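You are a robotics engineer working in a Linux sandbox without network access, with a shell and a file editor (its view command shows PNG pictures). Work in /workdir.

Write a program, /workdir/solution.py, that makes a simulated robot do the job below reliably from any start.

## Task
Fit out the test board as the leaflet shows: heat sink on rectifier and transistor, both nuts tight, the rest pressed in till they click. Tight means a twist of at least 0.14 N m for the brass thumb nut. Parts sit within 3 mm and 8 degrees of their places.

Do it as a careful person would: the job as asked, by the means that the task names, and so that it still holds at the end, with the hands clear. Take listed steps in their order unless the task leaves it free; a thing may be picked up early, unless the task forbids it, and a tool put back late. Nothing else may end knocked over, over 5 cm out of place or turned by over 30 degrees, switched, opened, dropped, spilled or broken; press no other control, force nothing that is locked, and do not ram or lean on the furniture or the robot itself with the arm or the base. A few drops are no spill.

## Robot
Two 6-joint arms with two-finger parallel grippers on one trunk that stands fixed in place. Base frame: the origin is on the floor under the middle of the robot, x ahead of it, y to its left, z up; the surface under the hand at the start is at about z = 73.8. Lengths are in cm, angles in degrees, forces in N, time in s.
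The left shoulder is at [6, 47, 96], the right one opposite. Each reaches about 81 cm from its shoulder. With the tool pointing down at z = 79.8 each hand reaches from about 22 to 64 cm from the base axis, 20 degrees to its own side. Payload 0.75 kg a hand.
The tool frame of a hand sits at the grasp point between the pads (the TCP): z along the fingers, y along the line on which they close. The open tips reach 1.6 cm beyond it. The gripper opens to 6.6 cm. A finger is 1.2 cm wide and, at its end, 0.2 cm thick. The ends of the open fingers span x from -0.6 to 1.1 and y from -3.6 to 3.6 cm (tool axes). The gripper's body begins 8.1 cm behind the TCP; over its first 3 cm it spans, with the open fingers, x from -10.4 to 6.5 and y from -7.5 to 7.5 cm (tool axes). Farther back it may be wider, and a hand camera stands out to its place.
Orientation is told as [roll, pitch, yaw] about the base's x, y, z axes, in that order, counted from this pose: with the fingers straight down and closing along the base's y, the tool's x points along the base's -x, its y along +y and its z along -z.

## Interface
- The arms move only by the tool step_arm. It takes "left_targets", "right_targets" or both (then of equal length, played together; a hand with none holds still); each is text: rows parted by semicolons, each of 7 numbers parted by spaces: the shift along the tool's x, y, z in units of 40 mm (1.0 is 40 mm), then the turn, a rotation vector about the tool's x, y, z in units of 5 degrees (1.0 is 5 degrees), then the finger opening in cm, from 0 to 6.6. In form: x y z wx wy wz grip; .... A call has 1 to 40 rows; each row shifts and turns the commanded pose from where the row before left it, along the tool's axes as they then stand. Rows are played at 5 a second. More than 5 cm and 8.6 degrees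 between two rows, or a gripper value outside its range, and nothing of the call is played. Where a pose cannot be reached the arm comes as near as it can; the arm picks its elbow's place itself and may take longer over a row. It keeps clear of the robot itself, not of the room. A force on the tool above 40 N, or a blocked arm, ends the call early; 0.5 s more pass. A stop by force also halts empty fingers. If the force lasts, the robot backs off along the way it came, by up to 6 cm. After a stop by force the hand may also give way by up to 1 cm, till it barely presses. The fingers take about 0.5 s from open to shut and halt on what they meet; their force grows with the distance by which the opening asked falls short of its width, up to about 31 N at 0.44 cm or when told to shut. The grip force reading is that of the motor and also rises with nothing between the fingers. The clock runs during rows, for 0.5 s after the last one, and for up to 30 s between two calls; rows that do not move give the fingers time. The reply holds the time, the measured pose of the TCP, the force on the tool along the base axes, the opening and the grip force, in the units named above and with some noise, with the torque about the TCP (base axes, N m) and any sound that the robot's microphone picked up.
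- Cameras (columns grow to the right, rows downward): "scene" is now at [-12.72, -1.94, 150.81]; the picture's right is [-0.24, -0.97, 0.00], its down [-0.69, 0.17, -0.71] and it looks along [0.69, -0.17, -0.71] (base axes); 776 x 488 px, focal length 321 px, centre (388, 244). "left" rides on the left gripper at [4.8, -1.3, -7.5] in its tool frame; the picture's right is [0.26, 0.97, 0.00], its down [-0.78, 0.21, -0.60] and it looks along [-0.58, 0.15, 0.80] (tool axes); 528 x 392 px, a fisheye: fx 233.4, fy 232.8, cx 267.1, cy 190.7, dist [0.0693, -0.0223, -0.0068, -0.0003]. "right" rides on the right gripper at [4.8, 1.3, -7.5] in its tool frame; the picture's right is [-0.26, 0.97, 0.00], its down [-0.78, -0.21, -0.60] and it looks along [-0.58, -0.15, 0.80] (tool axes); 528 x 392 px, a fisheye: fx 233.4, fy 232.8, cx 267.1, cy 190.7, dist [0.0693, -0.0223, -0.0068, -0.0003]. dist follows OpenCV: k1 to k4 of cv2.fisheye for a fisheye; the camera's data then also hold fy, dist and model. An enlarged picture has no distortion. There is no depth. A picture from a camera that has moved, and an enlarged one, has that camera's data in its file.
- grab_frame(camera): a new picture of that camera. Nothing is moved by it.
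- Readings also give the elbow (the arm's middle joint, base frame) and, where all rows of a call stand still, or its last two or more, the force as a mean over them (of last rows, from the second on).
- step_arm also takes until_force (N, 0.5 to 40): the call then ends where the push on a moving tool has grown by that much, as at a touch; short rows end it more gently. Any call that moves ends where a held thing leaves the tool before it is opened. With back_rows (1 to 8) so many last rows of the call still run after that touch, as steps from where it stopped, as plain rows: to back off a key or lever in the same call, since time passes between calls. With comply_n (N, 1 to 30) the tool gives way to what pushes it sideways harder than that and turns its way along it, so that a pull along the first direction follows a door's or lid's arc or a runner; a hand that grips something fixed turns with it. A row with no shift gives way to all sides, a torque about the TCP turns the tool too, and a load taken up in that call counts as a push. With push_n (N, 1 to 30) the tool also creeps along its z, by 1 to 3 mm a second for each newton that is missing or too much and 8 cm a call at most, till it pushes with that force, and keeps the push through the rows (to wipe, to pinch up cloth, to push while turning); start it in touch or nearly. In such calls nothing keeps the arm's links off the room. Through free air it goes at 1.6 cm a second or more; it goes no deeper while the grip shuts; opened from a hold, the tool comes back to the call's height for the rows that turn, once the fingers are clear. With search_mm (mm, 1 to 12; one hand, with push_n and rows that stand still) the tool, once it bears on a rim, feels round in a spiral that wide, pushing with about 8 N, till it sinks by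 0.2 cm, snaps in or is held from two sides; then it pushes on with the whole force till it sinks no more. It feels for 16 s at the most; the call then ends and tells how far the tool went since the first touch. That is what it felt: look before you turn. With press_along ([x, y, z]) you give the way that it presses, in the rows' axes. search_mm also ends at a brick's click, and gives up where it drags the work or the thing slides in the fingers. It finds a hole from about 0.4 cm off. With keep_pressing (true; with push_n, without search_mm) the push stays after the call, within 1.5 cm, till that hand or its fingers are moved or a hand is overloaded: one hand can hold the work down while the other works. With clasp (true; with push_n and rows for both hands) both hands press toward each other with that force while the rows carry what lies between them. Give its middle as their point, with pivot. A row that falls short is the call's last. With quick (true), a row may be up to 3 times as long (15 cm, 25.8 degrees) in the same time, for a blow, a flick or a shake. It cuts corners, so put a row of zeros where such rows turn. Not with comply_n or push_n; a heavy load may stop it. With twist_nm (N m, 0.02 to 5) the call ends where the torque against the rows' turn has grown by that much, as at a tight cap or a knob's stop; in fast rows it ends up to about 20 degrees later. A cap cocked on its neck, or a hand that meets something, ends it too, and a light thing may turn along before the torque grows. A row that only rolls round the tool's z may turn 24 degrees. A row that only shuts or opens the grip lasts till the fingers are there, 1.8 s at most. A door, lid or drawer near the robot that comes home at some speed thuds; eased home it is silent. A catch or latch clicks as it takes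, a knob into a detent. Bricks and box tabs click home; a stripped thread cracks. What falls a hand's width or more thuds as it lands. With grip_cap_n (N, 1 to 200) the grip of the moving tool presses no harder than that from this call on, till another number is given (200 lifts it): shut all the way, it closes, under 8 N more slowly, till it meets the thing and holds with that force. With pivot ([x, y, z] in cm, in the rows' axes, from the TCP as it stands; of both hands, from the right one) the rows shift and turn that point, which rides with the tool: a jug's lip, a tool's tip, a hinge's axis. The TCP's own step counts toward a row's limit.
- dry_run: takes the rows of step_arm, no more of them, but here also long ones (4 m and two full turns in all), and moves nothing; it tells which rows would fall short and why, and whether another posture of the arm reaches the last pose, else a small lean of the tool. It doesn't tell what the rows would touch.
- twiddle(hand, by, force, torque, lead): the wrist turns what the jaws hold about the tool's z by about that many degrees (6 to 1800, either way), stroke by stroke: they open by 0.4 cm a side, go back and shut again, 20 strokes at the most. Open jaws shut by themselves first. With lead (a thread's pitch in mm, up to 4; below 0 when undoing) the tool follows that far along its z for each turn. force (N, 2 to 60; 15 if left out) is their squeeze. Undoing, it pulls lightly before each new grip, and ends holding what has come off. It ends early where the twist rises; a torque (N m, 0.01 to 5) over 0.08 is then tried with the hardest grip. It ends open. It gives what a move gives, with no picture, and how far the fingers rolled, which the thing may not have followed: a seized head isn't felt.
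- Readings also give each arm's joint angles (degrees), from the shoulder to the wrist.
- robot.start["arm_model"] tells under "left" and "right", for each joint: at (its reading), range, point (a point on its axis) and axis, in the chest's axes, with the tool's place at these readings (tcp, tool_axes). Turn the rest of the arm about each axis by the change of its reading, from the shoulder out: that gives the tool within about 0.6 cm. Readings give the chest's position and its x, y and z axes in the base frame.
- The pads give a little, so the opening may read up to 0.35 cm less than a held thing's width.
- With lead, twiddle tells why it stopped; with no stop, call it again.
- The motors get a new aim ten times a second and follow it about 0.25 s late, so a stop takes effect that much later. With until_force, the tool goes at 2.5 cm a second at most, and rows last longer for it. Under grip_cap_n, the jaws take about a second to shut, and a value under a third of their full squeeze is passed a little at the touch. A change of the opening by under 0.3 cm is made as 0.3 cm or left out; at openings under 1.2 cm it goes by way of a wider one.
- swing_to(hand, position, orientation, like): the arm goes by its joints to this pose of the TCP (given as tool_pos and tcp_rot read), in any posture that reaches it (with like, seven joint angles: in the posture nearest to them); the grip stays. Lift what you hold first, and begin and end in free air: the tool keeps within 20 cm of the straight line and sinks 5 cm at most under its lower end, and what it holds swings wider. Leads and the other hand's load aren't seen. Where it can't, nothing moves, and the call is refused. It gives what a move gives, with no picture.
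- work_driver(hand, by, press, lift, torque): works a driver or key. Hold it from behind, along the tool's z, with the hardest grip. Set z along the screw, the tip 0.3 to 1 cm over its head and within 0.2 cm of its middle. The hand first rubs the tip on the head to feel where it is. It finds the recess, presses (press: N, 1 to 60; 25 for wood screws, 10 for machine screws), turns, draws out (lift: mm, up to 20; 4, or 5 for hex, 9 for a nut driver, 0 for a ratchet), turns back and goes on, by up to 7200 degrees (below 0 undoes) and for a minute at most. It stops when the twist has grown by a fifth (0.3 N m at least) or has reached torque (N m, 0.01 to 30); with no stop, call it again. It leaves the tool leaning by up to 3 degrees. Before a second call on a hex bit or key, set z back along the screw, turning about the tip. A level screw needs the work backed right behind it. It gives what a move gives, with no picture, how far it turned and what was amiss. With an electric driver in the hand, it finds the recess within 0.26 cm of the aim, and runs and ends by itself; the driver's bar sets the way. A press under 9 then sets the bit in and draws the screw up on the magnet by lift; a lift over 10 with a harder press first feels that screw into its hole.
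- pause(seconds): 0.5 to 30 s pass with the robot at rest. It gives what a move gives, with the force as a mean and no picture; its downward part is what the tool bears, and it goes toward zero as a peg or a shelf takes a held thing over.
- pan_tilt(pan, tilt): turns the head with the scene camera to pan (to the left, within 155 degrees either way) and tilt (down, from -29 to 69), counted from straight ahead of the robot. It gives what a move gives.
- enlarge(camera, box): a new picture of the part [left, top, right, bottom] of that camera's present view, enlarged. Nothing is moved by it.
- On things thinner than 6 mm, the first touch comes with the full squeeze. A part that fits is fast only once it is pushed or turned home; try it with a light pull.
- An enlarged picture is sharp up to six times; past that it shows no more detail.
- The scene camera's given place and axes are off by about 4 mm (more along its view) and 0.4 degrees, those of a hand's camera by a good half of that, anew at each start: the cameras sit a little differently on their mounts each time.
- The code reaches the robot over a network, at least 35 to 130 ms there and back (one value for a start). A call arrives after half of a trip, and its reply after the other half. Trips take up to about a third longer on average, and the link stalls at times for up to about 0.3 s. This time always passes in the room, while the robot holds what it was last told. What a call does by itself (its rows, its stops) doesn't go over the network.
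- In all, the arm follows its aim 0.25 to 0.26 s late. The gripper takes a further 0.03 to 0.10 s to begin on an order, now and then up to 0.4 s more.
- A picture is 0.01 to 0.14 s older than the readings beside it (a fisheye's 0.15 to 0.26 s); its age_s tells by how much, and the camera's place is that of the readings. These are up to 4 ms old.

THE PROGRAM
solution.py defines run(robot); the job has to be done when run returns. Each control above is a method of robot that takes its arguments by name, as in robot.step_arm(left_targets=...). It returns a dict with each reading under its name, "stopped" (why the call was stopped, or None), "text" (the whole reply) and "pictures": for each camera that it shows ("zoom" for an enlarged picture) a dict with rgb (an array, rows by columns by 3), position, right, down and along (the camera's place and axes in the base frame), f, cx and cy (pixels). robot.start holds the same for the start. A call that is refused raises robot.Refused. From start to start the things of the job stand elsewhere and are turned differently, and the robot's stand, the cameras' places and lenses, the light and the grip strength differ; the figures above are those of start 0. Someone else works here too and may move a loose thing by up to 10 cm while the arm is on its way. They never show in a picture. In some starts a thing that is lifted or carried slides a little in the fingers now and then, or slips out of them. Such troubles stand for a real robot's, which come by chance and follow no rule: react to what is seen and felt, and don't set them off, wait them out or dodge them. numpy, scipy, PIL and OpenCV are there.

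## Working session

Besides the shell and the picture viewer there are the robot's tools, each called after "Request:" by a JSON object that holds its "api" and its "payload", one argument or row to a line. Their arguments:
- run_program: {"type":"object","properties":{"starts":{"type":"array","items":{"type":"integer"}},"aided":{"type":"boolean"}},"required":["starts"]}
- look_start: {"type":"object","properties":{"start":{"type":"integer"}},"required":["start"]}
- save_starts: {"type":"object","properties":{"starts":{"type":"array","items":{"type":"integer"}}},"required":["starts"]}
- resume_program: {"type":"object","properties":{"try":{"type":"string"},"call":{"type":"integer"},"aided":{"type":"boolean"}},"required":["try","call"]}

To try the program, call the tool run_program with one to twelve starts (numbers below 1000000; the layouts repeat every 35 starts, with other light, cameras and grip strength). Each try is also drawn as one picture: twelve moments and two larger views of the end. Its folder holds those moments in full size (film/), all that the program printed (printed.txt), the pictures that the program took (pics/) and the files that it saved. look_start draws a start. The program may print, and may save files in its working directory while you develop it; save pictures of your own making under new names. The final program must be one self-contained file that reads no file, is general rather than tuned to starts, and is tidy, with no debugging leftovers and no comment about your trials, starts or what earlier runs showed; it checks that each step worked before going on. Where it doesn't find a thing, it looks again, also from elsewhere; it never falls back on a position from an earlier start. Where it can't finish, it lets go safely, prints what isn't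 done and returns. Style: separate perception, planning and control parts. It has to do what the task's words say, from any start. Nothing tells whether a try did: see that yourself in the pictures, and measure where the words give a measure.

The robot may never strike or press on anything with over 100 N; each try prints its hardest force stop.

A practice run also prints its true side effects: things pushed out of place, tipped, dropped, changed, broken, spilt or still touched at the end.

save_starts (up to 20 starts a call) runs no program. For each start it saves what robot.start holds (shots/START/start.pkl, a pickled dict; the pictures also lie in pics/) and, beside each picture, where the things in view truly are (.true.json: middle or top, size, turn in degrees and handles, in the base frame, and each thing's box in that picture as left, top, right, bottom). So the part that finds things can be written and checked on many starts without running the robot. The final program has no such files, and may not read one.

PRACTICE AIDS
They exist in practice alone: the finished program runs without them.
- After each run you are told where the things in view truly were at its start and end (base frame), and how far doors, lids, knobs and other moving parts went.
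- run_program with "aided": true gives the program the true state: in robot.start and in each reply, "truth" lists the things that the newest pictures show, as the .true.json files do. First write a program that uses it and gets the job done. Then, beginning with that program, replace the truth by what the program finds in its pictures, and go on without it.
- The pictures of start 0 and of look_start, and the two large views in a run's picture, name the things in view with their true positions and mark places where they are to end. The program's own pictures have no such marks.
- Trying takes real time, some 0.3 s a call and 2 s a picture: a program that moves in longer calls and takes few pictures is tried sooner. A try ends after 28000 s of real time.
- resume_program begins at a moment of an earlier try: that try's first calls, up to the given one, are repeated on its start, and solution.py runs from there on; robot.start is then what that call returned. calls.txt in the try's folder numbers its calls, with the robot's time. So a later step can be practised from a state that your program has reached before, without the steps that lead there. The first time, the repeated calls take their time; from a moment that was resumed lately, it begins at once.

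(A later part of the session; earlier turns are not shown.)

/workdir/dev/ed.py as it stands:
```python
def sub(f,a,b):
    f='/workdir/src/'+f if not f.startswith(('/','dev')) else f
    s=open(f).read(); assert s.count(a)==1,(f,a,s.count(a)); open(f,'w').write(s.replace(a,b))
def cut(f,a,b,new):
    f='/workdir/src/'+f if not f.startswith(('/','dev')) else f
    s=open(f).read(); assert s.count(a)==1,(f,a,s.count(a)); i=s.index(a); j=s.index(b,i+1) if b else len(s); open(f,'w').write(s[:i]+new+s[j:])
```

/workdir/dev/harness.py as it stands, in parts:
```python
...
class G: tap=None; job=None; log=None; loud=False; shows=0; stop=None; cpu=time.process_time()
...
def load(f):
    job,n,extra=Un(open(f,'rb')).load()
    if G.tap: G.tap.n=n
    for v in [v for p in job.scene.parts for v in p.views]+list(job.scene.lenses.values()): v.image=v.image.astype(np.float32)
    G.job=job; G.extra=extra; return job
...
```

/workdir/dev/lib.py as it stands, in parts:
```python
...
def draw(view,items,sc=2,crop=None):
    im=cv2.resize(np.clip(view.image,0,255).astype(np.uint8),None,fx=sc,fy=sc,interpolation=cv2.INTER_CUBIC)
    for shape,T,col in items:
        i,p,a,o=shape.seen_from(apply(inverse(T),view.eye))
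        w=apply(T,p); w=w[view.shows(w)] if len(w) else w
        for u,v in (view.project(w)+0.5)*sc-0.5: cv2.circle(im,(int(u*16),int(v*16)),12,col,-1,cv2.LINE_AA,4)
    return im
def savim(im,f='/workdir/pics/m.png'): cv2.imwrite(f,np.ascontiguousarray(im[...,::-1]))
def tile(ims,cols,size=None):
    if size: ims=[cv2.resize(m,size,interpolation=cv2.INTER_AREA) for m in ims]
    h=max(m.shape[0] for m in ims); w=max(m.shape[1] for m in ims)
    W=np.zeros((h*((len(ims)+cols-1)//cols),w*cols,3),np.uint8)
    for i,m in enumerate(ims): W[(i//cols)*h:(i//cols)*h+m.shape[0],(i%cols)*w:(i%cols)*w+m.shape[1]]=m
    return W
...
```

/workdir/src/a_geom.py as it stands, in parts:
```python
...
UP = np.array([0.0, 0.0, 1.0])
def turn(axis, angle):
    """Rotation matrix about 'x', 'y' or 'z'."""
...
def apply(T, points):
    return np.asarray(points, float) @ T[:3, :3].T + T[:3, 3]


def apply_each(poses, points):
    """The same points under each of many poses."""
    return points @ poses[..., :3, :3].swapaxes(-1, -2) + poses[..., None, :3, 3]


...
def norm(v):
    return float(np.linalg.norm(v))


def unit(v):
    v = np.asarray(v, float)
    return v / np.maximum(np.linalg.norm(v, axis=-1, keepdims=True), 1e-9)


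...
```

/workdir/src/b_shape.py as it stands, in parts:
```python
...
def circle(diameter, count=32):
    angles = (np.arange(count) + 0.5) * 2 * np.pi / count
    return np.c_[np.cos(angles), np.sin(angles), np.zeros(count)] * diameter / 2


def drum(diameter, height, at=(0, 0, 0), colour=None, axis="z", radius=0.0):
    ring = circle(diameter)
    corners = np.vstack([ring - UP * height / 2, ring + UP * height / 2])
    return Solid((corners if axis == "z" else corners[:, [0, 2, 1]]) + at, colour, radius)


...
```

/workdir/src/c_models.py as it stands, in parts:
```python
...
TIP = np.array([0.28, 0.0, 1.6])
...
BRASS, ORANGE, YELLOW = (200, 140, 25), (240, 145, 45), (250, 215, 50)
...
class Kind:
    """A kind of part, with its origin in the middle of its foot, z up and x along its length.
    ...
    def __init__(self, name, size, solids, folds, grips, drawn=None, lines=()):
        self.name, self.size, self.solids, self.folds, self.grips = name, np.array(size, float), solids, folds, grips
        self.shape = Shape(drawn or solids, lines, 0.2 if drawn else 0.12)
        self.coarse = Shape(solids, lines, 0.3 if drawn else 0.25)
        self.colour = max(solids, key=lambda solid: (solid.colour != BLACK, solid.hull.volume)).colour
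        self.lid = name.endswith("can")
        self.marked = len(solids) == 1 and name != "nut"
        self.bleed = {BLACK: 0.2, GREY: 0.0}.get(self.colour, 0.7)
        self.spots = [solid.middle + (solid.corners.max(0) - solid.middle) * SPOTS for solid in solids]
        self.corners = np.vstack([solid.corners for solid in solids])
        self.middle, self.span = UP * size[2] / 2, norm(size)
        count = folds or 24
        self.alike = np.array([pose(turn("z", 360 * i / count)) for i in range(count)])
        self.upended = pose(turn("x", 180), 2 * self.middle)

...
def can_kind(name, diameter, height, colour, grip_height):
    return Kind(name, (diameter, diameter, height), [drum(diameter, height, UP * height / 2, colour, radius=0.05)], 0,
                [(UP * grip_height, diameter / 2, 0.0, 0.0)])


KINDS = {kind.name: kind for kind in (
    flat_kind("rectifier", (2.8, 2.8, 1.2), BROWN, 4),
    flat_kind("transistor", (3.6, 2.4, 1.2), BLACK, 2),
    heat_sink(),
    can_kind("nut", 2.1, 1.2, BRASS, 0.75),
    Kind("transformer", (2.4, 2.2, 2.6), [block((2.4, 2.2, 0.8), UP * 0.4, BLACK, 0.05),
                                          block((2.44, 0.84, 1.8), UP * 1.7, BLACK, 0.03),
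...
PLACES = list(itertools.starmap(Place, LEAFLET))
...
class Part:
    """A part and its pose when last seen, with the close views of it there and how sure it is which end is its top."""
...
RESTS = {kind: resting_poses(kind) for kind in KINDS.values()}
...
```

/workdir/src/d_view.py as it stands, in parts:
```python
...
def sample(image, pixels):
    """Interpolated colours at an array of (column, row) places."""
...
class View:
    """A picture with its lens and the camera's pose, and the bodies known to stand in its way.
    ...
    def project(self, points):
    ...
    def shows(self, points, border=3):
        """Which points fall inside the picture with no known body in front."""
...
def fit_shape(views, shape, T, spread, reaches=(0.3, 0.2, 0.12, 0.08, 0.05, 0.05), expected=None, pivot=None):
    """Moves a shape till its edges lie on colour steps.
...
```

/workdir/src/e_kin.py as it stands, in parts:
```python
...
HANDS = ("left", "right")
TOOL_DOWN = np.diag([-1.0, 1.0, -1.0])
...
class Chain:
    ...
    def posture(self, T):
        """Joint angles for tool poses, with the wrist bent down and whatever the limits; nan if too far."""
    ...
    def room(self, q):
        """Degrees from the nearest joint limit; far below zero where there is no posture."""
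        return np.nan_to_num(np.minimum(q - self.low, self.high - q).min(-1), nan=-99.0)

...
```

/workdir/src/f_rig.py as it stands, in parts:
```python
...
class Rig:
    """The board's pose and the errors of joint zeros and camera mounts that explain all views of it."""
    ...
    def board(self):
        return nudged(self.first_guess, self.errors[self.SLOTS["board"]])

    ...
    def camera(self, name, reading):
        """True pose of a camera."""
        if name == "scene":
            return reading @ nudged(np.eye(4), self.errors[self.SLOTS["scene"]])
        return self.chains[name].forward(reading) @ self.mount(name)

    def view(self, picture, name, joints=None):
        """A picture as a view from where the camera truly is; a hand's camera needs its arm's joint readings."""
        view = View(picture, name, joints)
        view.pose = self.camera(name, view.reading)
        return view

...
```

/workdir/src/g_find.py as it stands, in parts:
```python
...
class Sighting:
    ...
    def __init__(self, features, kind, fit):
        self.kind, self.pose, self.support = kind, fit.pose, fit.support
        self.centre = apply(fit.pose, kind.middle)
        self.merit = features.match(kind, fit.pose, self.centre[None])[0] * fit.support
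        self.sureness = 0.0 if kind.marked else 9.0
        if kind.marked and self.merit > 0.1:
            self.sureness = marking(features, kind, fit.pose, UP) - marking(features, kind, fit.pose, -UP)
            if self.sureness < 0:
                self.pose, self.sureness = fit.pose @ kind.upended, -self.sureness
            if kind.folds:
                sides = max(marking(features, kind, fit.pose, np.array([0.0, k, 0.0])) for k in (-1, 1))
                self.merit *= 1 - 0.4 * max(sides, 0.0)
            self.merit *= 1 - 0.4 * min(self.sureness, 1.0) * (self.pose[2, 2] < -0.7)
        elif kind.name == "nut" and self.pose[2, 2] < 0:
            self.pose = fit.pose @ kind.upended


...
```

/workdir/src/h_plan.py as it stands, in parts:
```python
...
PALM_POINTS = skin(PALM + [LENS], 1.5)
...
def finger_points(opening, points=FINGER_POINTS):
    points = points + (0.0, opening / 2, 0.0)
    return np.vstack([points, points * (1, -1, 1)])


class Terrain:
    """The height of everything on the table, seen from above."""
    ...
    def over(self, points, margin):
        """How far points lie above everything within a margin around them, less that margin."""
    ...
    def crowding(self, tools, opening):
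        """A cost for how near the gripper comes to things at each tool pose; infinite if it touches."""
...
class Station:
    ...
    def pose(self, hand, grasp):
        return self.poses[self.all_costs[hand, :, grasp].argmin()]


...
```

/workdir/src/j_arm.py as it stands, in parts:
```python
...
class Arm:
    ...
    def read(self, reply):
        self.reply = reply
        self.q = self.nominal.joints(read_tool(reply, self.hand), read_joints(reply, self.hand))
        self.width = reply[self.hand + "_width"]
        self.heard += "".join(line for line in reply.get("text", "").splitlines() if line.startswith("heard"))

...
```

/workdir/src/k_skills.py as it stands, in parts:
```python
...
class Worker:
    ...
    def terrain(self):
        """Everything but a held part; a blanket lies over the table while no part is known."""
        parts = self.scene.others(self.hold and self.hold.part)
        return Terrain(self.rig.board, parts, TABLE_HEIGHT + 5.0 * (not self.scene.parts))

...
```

View /workdir/pics/m.png

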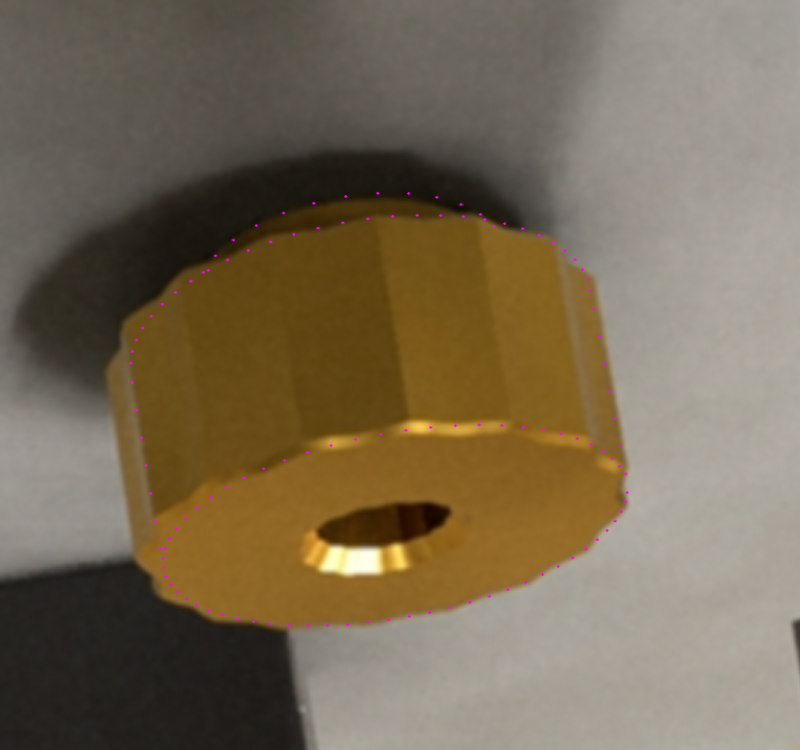

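```bash
cd /workdir; python3 - <<'E'
exec(open('dev/ed.py').read())
sub('c_models.py','''    can_kind("nut", 2.1, 1.2, BRASS, 0.75),
''','''    Kind("nut", (2.1, 2.1, 1.2), [drum(2.08, 0.85, UP * 0.775, BRASS), drum(1.3, 0.4, UP * 0.2, BRASS)], 0,
         [(UP * 0.78, 1.05, 0.0, 0.0)]),
''')
sub('c_models.py','len(solids) == 1 and name != "nut"','len(solids) == 1')
sub('g_find.py','''        elif kind.name == "nut" and self.pose[2, 2] < 0:
            self.pose = fit.pose @ kind.upended
''','')
E
cat > dev/s4.py <<'E'
exec(open('/workdir/dev/lib.py').read())
rig=Rig(pickle.load(open('/workdir/shots/0/start.pkl','rb'))); ch=rig.chains['left']; print(ch.upper,ch.fore,ch.hand,ch.crank,ch.low,ch.high)
print([np.round(T[2],2) for T in RESTS[KINDS['nut']]])
for bx,by in ((53,5),(53,10),(58,5),(58,0),(58,-5),(48,15),(53,0)):
  rig.first_guess=pose(turn('z',-90),(bx+.3,by+.2,75.56))
  parts=[Part(p.kind,rig.board@p.pose) for p in PLACES[:3]]; terrain=Terrain(rig.board,parts)
  for pl in PLACES[3:5]:
    foot=apply(rig.board,pl.at); pinch=foot+UP*.78; headings=np.arange(100,-101,-2.); out=[]
    for hand in HANDS:
      chain=rig.chains[hand]; outward=math.degrees(math.atan2(*(foot-chain.shoulder)[1::-1]))
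      for rm in (2.5,0.5):
        best=(0,)
        for lean,roll in itertools.product(range(0,66,5),(0,180)):
            tools=np.array([pose(rot,pinch+.15*rot[:,2]-rot@TIP) for rot in (turn('z',outward+h)@turn('y',-lean)@TOOL_DOWN@turn('z',roll) for h in headings)])
            q=chain.posture(tools); good=(chain.room(q)>rm)&(np.abs(np.gradient(q,axis=0)).max(1)<8); n0=good.sum()
            good[good]=terrain.crowding(tools[good],3.2)<.5
            n=max([len(list(r)) for u,r in itertools.groupby(good) if u]+[1])
            if 2*(n-1)>best[0]: best=(2*(n-1),lean,roll,int(2*n0))
        out.append(best)
    print(bx,by,pl.at[0],[round(norm((foot-rig.chains[h].shoulder)[:2])) for h in HANDS],out)
E
OMP_NUM_THREADS=1 python3 dev/s4.py
```

```text
30.583752222381086 30.00459631456487 19.97520713284345 11.227861388406076 [-175.00 -104.00   15.23 -150.00    8.00 -175.00] [175.00  70.00 178.00 150.00 126.00 175.00]
[array([ 0.00,  0.00,  1.00, -0.00]), array([-0.00,  0.00, -1.00,  1.20]), array([-0.00, -1.00,  0.00,  1.03])]
53 5 -8.6 [63, 81] [(120, 20, 0, 122), (128, 20, 0, 130), (0,), (0,)]
53 5 2.6 [69, 73] [(6, 45, 0, 80), (8, 45, 0, 84), (32, 45, 0, 34), (40, 45, 0, 42)]
53 10 -8.6 [60, 85] [(164, 15, 0, 166), (168, 10, 0, 170), (0,), (0,)]
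53 10 2.6 [66, 76] [(40, 20, 0, 42), (52, 20, 0, 54), (0,), (0,)]
58 5 -8.6 [67, 84] [(86, 40, 0, 98), (88, 35, 0, 98), (0,), (0,)]
58 5 2.6 [73, 77] [(0,), (0,), (0,), (0,)]
58 0 -8.6 [70, 81] [(76, 45, 0, 78), (78, 45, 0, 82), (0,), (0,)]
58 0 2.6 [76, 73] [(0,), (0,), (16, 45, 0, 18), (32, 45, 0, 34)]
58 -5 -8.6 [73, 77] [(36, 45, 0, 38), (44, 45, 0, 46), (0,), (0,)]
58 -5 2.6 [80, 70] [(0,), (0,), (68, 45, 0, 70), (72, 45, 0, 74)]
48 15 -8.6 [54, 86] [(200, 0, 0, 202), (200, 0, 0, 202), (0,), (0,)]
48 15 2.6 [59, 77] [(200, 0, 0, 202), (200, 0, 0, 202), (0,), (0,)]
53 0 -8.6 [66, 77] [(100, 35, 0, 110), (102, 35, 0, 114), (0,), (0,)]
53 0 2.6 [73, 70] [(0,), (0,), (76, 45, 0, 78), (80, 45, 0, 82)]
```

```bash
cd /workdir; cat > dev/s4.py <<'E'
exec(open('/workdir/dev/lib.py').read())
rig=Rig(pickle.load(open('/workdir/shots/0/start.pkl','rb')))
for bx,by,hand in ((53,5,'right'),(53,5,'left'),(58,5,'left'),(58,5,'right')):
  rig.first_guess=pose(turn('z',-90),(bx+.3,by+.2,75.56))
  parts=[Part(p.kind,rig.board@p.pose) for p in PLACES[:3]]; terrain=Terrain(rig.board,parts)
  pl=PLACES[4]; foot=apply(rig.board,pl.at); pinch=foot+UP*.78; headings=np.arange(60,-61,-2.); print(bx,by,hand)
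  chain=rig.chains[hand]; outward=math.degrees(math.atan2(*(foot-chain.shoulder)[1::-1]))
  for lean in (35,45,50,55,60,65):
        tools=np.array([pose(rot,pinch+.15*rot[:,2]-rot@TIP) for rot in (turn('z',outward+h)@turn('y',-lean)@TOOL_DOWN for h in headings)])
        q=chain.posture(tools); f=apply_each(tools,finger_points(3.2)); p=apply_each(tools,PALM_POINTS)
        s=''
        for i in range(len(q)):
            s+='.' if not np.isfinite(q[i]).all() else 'S' if q[i,1]>69.5 else 'E' if q[i,2]<15.7 else 'w' if q[i,4]<8 else 'F' if terrain.over(f[i],0.).min()<0 else 'P' if terrain.over(p[i],.3).min()<0 else 'f' if terrain.over(f[i],.1).min()<0 else 'p' if terrain.over(p[i],.8).min()<0 else 'o'
        print(lean,s,q[30])
E
OMP_NUM_THREADS=1 python3 dev/s4.py; python3 -c "
import pickle;s=pickle.load(open('/workdir/shots/0/start.pkl','rb'));print(s['arm_model']['left']['range'])"
```

```text
53 5 right
35 ............................................................. [42.95   nan   nan   nan   nan   nan]
45 ...............SSSSSoooooooooooooooooooooSSSSS............... [42.95 64.60 45.30  0.00 25.11  0.00]
50 ............SSSSSoooooooooooooooooooooooooooSSSSS............ [42.95 62.55 52.33  0.00 15.12  0.00]
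55 ...........SSSSSoooooooooooowwwwwooooooooooooSSSSS........... [42.95 61.56 57.55  0.00  5.89  0.00]
60 ..........SSSSSoooooooooooowwwwwwwooooooooooooSSSSS.......... [  42.95   61.38   61.43 -180.00    2.81 -180.00]
65 .........SSSSSSSpppppppppppPPPPPPPPPPPPPPPPPPSSSSSSS......... [  42.95   61.86   64.20 -180.00   11.05 -180.00]
53 5 left
35 ...........SSSooffFFFFFFFFFFFFFFFFFFFFFFFFffffoSSS........... [39.79 60.36 49.12  0.00 35.51  0.00]
45 ......SSSoooooFFFFFFFFFFFFFFFFFFFFFFFFFFFFFFFFFFFFFFSSS...... [39.79 55.94 63.13  0.00 15.93  0.00]
50 .....SSSooooofFFFFFFFFFFFFFFFwwwFFFFFFFFFFFFFFFFFFFFFSSS..... [39.79 55.03 68.07  0.00  6.90  0.00]
55 ....SSSSooooofFFFFFFFFFFFFFwwwwwwwFFFFFFFFFFFFFFFFFFFSSSS.... [  39.79   54.80   71.99 -180.00    1.79  180.00]
60 ....SSSSooooofFFFFFFFFFFFFFFFFFFFFFFFFFFFFFFFFFFFFFFFSSSS.... [  39.79   55.16   75.02 -180.00   10.17 -180.00]
65 ....SSSSSPPPPPFFFFFFFFFFFFFFFFFFFFFFFFFFFFFFFFFFFFFFSSSSS.... [  39.79   56.06   77.20 -180.00   18.26 -180.00]
58 5 left
35 ............................................................. [37.29   nan   nan   nan   nan   nan]
45 ................SSSSSSFFFFFFFFFFFFFFFFFSSSSSS................ [37.29 66.09 42.21  0.00 26.69  0.00]
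50 ..............SSSSSFFFFFFFFFFFFFFFFFFFFFFFSSSSS.............. [37.29 63.76 49.80 -0.00 16.44  0.00]
55 ............SSSSSFFFFFFFFFFFFwwwFFFFFFFFFFFFSSSSS............ [37.29 62.61 55.31 -0.00  7.07  0.00]
60 ...........SSSSSFFFFFFFFFFFwwwwwwwFFFFFFFFFFFSSSSS........... [  37.29   62.32   59.37  180.00    1.70 -180.00]
65 ..........SSSSSSSFFFFFFFFFFFFFFFFFFFFFFFFFFFSSSSSSS.......... [  37.29   62.73   62.25 -180.00    9.98 -180.00]
58 5 right
35 ............................................................. [40.40   nan   nan   nan   nan   nan]
45 ............................................................. [40.40   nan   nan   nan   nan   nan]
50 ...........................SSSSSSS........................... [40.40 78.93 18.72  0.00 32.35  0.00]
55 .....................SSSSSSSSSSSSSSSSSSS..................... [40.40 72.99 33.73 -0.00 18.28  0.00]
60 ...................SSSSSSSSSSSSSSSSSSSSSSS................... [40.40 71.07 40.87 -0.00  8.06  0.00]
65 .................SSSSSSSSSSSSSSSSSSSSSSSSSSS................. [  40.40   70.57   45.36 -180.00    0.93 -180.00]
[[-175.0, 175.0], [-104.0, 70.0], [0.0, 0.0], [2.0, 178.0], [-175.0, 175.0], [-105.0, 126.0], [-175.0, 175.0]]
```

```bash
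cd /workdir; cat dev/st.sh; grep -n "ratchet\|MISHAP\|on board nut" runs/038_start0/log.txt | cut -c1-110 | sed -n 7,40p | grep -v "sup 0.[1-5]"; grep stroke runs/038_start0/log.txt | sed 's/  */ /g; s/\[ /[/g; s/0\.\([0-9][0-9]\)/.\1/g' | awk 'NR%12==1 || $1>990' | cut -c1-130
```

```text
grep "stroke\|ratchet\|MISHAP" runs/$1/log.txt | python3 -c "
import sys,re
out=''
for l in sys.stdin:
    m=re.match(r'(\d+) stroke miss \[(.*?)\] end \[(.*?)\] w (\S+) Mz (\S+) h (\S+)(.*)',l)
    if not m: out+='\n'+l.strip()[:80]+'\n'; continue
    if int(m[1])<$2: continue
    y=re.search(r'yaw (\S+)',m[7]); e=m[3].split()
    out+='[%s z%s w%s M%s y%s] '%(m[1],e[2],m[4][1:],m[5],y[1] if y else '')
print(out)"
248:287 on board nut [ 0.00  0.01 -0.00 -0.04 -0.07 -0.00] sd [0.08 0.09 0.06] sup 0.80 len 6.5
256:298 on board nut [-0.01  0.00  0.03 -0.02 -0.03 -0.00] sd [0.02 0.03 0.05] sup 0.67 len 9.9
259:298 ratchet left 100.0 lean 20
283:392 on board nut [ 0.00  0.00  0.04 -0.02 -0.01  0.00] sd [0.02 0.03 0.05] sup 0.72 len 10.0
286:392 ratchet right 20.0 lean 45
390:816 on board nut [-0.01  0.00  0.03 -0.02 -0.03 -0.00] sd [0.02 0.03 0.05] sup 0.73 len 9.9
393:816 ratchet right 20.0 lean 45
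423:963 ratchet left 100.0 lean 20
435:1019 ratchet right 20.0 lean 45
438:1028 MISHAP the right arm stopped: stopped in row 6 (right hand): the held thing left the tool; the comman
444:1030 on board nut [ 0.00  0.00  0.02 -0.02 -0.01  0.00] sd [0.02 0.03 0.05] sup 0.71 len 10.0
447:1030 on board nut [-0.01 -0.00 -0.03 -0.03 -0.03 -0.00] sd [0.02 0.03 0.05] sup 0.97 len 7.1
448:1030 on board nut [-0.01 -0.01 -0.20  0.02 -0.01 -0.00] sd [0.02 0.03 0.05] sup 0.60 len 9.9
464:1036 ratchet right 20.0 lean 45
467:1045 MISHAP the fingers don't find the nut on its stud ['advance', 'tighten_nuts', 'tighten', 'stroke']
473:1047 on board nut [-0.00  0.00  0.02 -0.01 -0.02  0.00] sd [0.02 0.03 0.05] sup 0.76 len 10.0
476:1047 on board nut [-0.01 -0.00 -0.03 -0.03 -0.03 -0.00] sd [0.02 0.03 0.05] sup 0.97 len 7.1
493:1053 ratchet right 20.0 lean 45
496:1062 MISHAP the fingers don't find the nut on its stud ['advance', 'tighten_nuts', 'tighten', 'stroke']
502:1064 on board nut [ 0.00  0.00  0.02 -0.02 -0.01  0.00] sd [0.02 0.03 0.05] sup 0.73 len 10.0
304 stroke miss [.00 .07 .05] end [.17 .13 -.08 -.04] w 1.98 Mz .08 h .530 
352 stroke miss [.12 .02 -.20] end [.22 .17 -.19 .24] w 1.94 Mz .02 h .263 
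410 stroke miss [-.06 .08 -.01] end [.03 -.01 .02 -.35] w 1.98 Mz .09 h .517 
458 stroke miss [-.04 -.05 .06] end [-.01 -.02 .11 -.07] w 1.98 Mz .12 h .463 
506 stroke miss [.02 .03 .03] end [.11 .02 .10 -.01] w 1.98 Mz .08 h .410 
558 stroke miss [.08 .04 .10] end [.08 .03 .12 -.05] w 1.98 Mz .07 h .357 
610 stroke miss [-.01 -.01 .18] end [.01 -.03 .20 .01] w 1.98 Mz 0.1 h .303 
659 stroke miss [-.10 -.16 .03] end [-.10 -.08 .07 -.09] w 1.96 Mz .06 h .250 
708 stroke miss [.04 -.01 .07] end [.09 .03 .16 -.21] w 1.98 Mz .05 h .197 
758 stroke miss [.04 -.11 .04] end [.01 -.02 .07 -.14] w 1.98 Mz 0.1 h .143 
808 stroke miss [-.09 -.09 -.06] end [-.05 -.06 -.00 -.01] w 1.98 Mz .08 h .090 
874 stroke miss [-.03 -.04 -.00] end [-.03 -.04 .01 -.68] w 1.98 Mz .13 h .037 
934 stroke miss [.07 -.00 .11] end [.02 -.02 .19 -.34] w 1.98 Mz .22 h -.017 
991 stroke miss [-.03 .07 -.12] end [.02 .02 -.07 -.90] w 1.95 Mz .13 h .030 
996 stroke miss [-.06 .06 -.11] end [.02 -.00 -.08 -.71] w 1.95 Mz .13 h .018 
1001 stroke miss [-.01 -.00 -.08] end [.04 -.05 -.03 -.50] w 1.96 Mz .13 h .006 
1006 stroke miss [.01 .00 -.10] end [.03 -.02 -.08 -.63] w 1.96 Mz .13 h -.007 
1011 stroke miss [-.02 -.14 -.06] end [.08 -.05 -.01 -.71] w 1.98 Mz .16 h -.019 
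1016 stroke miss [.04 -.15 -.14] end [.04 .01 -.11 -.61] w 1.98 Mz .18 h -.032 
1028 MISHAP the right arm stopped: stopped in row 6 (right hand): the held thing left the tool; the commanded pose is now the meas
1044 stroke miss [.05 .17 1.48] end [.19 -.13 1.01 -.79] w 0.0 Mz 0.1 h -.043 
1045 MISHAP the fingers don't find the nut on its stud ['advance', 'tighten_nuts', 'tighten', 'stroke']
1061 stroke miss [.11 .08 1.32] end [.01 -.00 1.10 -.65] w 0.0 Mz .03 h -.043 
1062 MISHAP the fingers don't find the nut on its stud ['advance', 'tighten_nuts', 'tighten', 'stroke']
1078 stroke miss [.14 .19 1.49] end [.15 -.12 1.05 -.63] w 0.0 Mz .08 h -.043 
1079 MISHAP the fingers don't find the nut on its stud ['advance', 'tighten_nuts', 'tighten', 'stroke']
```

```bash
cd /workdir; ls runs/038_start14/cp5*; cat > dev/s5.py <<'E'
exec(open('/workdir/dev/lib.py').read())
import sys
def flutes(view,nut):
    k=KINDS['nut']
    fit=fit_shape([view],k.shape,nut,(.15,.15,.05,.5,.5,.1),(.3,.2,.12,.08,.05))
    a=np.arange(0,360,1.0); out=[]
    for r,z in ((1.04,1.2),(1.04,1.0)):
        pts=apply(fit.pose,np.c_[r*np.cos(np.radians(a)),r*np.sin(np.radians(a)),np.full(360,z)])
        ok=view.shows(pts)
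        if z<1.15: ok&=(unit(view.eye-pts)*unit((pts-fit.pose[:3,3])*(1,1,0))).sum(1)>.15
        t=np.log(sample(view.image,view.project(pts))+25.)
        from scipy.ndimage import gaussian_filter1d as g
        t=t-g(t,8,axis=0,mode='wrap')
        if z<1.15: t=np.abs(np.gradient(t,axis=0))
        t=t.sum(1); t=t-t[ok].mean() if ok.any() else t
        c=(t*ok*np.exp(16j*np.radians(a))).sum(); out+=[np.degrees(np.angle(c))/16,abs(c)/np.sqrt((t**2*ok).sum()*ok.sum()/2+1e-9),ok.sum()]
    return fit,out
ims=[]
for run,cp in (('038_start14',545),('038_start0',1079)):
    job=load('/workdir/runs/%s/cp%d.pkl'%(run,cp))
    for i,(v,T,pl,tr,_) in enumerate(G.extra):
        v.image=v.image.astype(np.float32); T=job.rig.board@pl.pose
        fit,o=flutes(v,T); print(v.camera[0],(tr or '')[-16:],'%.2f'%fit.support,'%5.1f %.2f %3d | %5.1f %.2f %3d'%tuple(o))
        if i%14==2: ims.append(draw(v,[(KINDS['nut'].shape,fit.pose,(255,0,255))],1))
savim(tile(ims[:6],3,(400,400)))
E
OMP_NUM_THREADS=1 python3 dev/s5.py
```

```text
runs/038_start14/cp506.pkl
runs/038_start14/cp509.pkl
runs/038_start14/cp517.pkl
runs/038_start14/cp524.pkl
runs/038_start14/cp531.pkl
runs/038_start14/cp538.pkl
runs/038_start14/cp545.pkl
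r  0.97   1.6 0.11 360 |  -9.4 0.28 143
r  0.96  -9.8 0.16 360 |  -0.1 0.22 143
r  0.97   0.2 0.15 360 | -10.6 0.28 143
r  0.97 -10.5 0.14 360 |  -2.9 0.23 143
r  0.97   6.2 0.08 360 |  -8.7 0.20 143
r  0.97   5.6 0.15 360 |  -9.6 0.18 142
r  0.97   2.7 0.20 360 | -10.2 0.25 142
r  0.97  -2.6 0.06 360 |  10.8 0.17 144
r  0.97  -0.8 0.16 360 |  11.0 0.34 143
r  0.98  -1.9 0.18 360 |   9.9 0.30 142
l  0.96  -6.2 0.17 360 |   6.8 0.38 113
l  0.97   7.0 0.21 360 |  -3.1 0.20 113
l  0.97   1.7 0.21 360 | -10.9 0.27 113
l  0.97   5.5 0.26 360 |  -4.3 0.29 110
l  0.97   4.7 0.28 360 |  -8.2 0.24 112
l  0.97   4.2 0.15 360 |  -8.8 0.23 112
l  0.97   3.0 0.32 360 |  -8.5 0.20 111
l  0.97   2.2 0.39 360 | -10.5 0.29 111
l  0.97   1.6 0.29 360 |  11.1 0.30 111
l  0.97   1.1 0.23 360 |  10.6 0.28 111
r  0.97  -1.9 0.13 360 |  10.5 0.27 143
r  0.97  -1.8 0.20 360 |  10.5 0.32 143
r  0.97  -2.2 0.23 360 |   9.8 0.26 142
r  0.98   3.3 0.08 360 |  -9.3 0.23 149
r  0.95  -5.4 0.19 360 |  -6.5 0.28 150
r  0.97   4.5 0.19 360 |  -2.3 0.27 150
r  0.97   6.1 0.20 360 |  -1.3 0.27 150
r  0.98   4.5 0.24 360 |   2.1 0.23 150
r  0.98  -0.9 0.29 360 |   8.8 0.25 149
r  0.97  -0.7 0.22 360 | -11.2 0.33 149
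r  0.97   2.0 0.25 360 |  -8.3 0.34 149
r  0.98   3.4 0.24 360 |  -4.6 0.27 150
r  0.97   6.7 0.18 360 |  -5.7 0.31 150
r  0.97   6.1 0.26 360 |  -2.1 0.32 150
r  0.97   7.0 0.23 360 |   1.5 0.21 150
r  0.96   3.6 0.06 360 |   1.9 0.25 150
r  0.98  -0.9 0.29 360 |  10.9 0.39 149
r  0.97   0.3 0.22 360 |  -8.9 0.38 149
r  0.98  -2.0 0.22 360 |  10.2 0.37 149
r  0.97  -1.9 0.21 360 |   9.1 0.31 150
r  0.97   0.4 0.05 360 |   7.3 0.33 149
r  0.97  -5.6 0.08 360 |   2.1 0.25 149
r  0.97   2.1 0.20 360 |  -8.2 0.36 149
r  0.97  -1.4 0.22 360 |  -9.0 0.37 149
r  0.97  -4.6 0.12 360 |  -9.5 0.35 150
r  0.97  -1.2 0.19 360 |  10.8 0.35 149
r  0.97  -0.2 0.28 360 |   9.1 0.30 150
r  0.96   4.6 0.06 360 |  -1.5 0.29 150
r  0.97   8.2 0.10 360 |  -1.6 0.33 150
r  0.97   6.0 0.26 360 |  -1.6 0.28 150
r  0.97   5.5 0.22 360 |  -2.3 0.31 150
l  0.97   8.3 0.23 360 |  -2.5 0.26 140
l  0.96   9.5 0.15 360 |  -1.4 0.29 141
l  0.97   4.6 0.09 360 |  -6.3 0.28 140
l  0.98  -3.6 0.03 360 |  -8.4 0.28 140
l  0.97   0.8 0.22 360 |  -9.4 0.27 141
l  0.95   0.2 0.23 360 | -10.4 0.30 140
l  0.95  -1.2 0.24 360 | -10.8 0.30 139
l  0.97  -1.3 0.28 360 |  11.0 0.30 139
l  0.97  -2.0 0.29 360 |   9.7 0.33 140
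l  0.96  -2.8 0.29 360 |   9.4 0.33 140
```

View /workdir/pics/m.png

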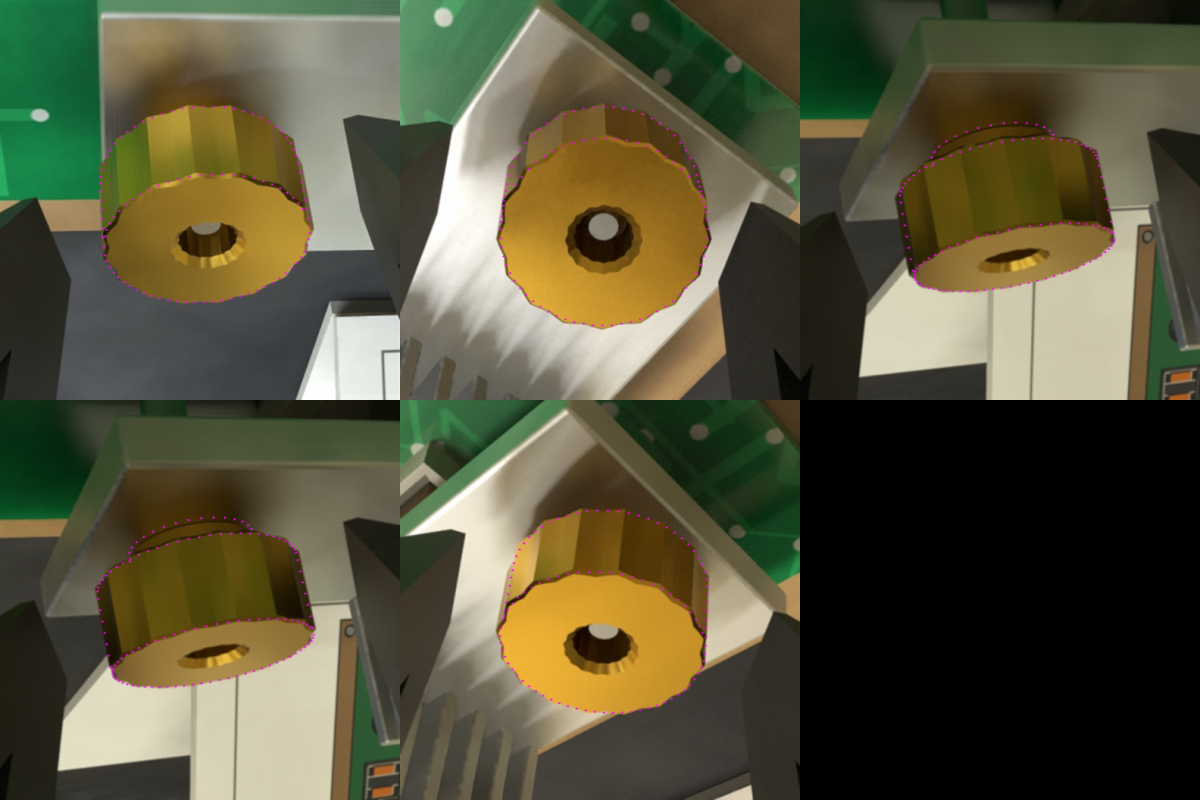

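```bash
cd /workdir; cat > dev/s6.py <<'E'
exec(open('/workdir/dev/lib.py').read())
ims=[]
for s in (0,14):
  st=pickle.load(open(f'/workdir/shots/{s}/start.pkl','rb'))
  for cam in ('scene','left'):
    v=View(st['pictures'][cam]); im=np.clip(v.image*1.5,0,255).astype(np.uint8).copy()
    for x,z,c in ((19,86,(255,0,0)),(17,83.3,(0,255,0)),(14,83.3,(0,255,255))):
        P=np.array([(x,y,z) for y in np.arange(-70,70,2.)]); P=P[v.shows(P)]
        for u in v.project(P): cv2.circle(im,tuple(int(a) for a in u),1,c,-1)
    ims.append(im)
savim(tile(ims,2))
E
OMP_NUM_THREADS=1 python3 dev/s6.py
```

```text
(no output)
```

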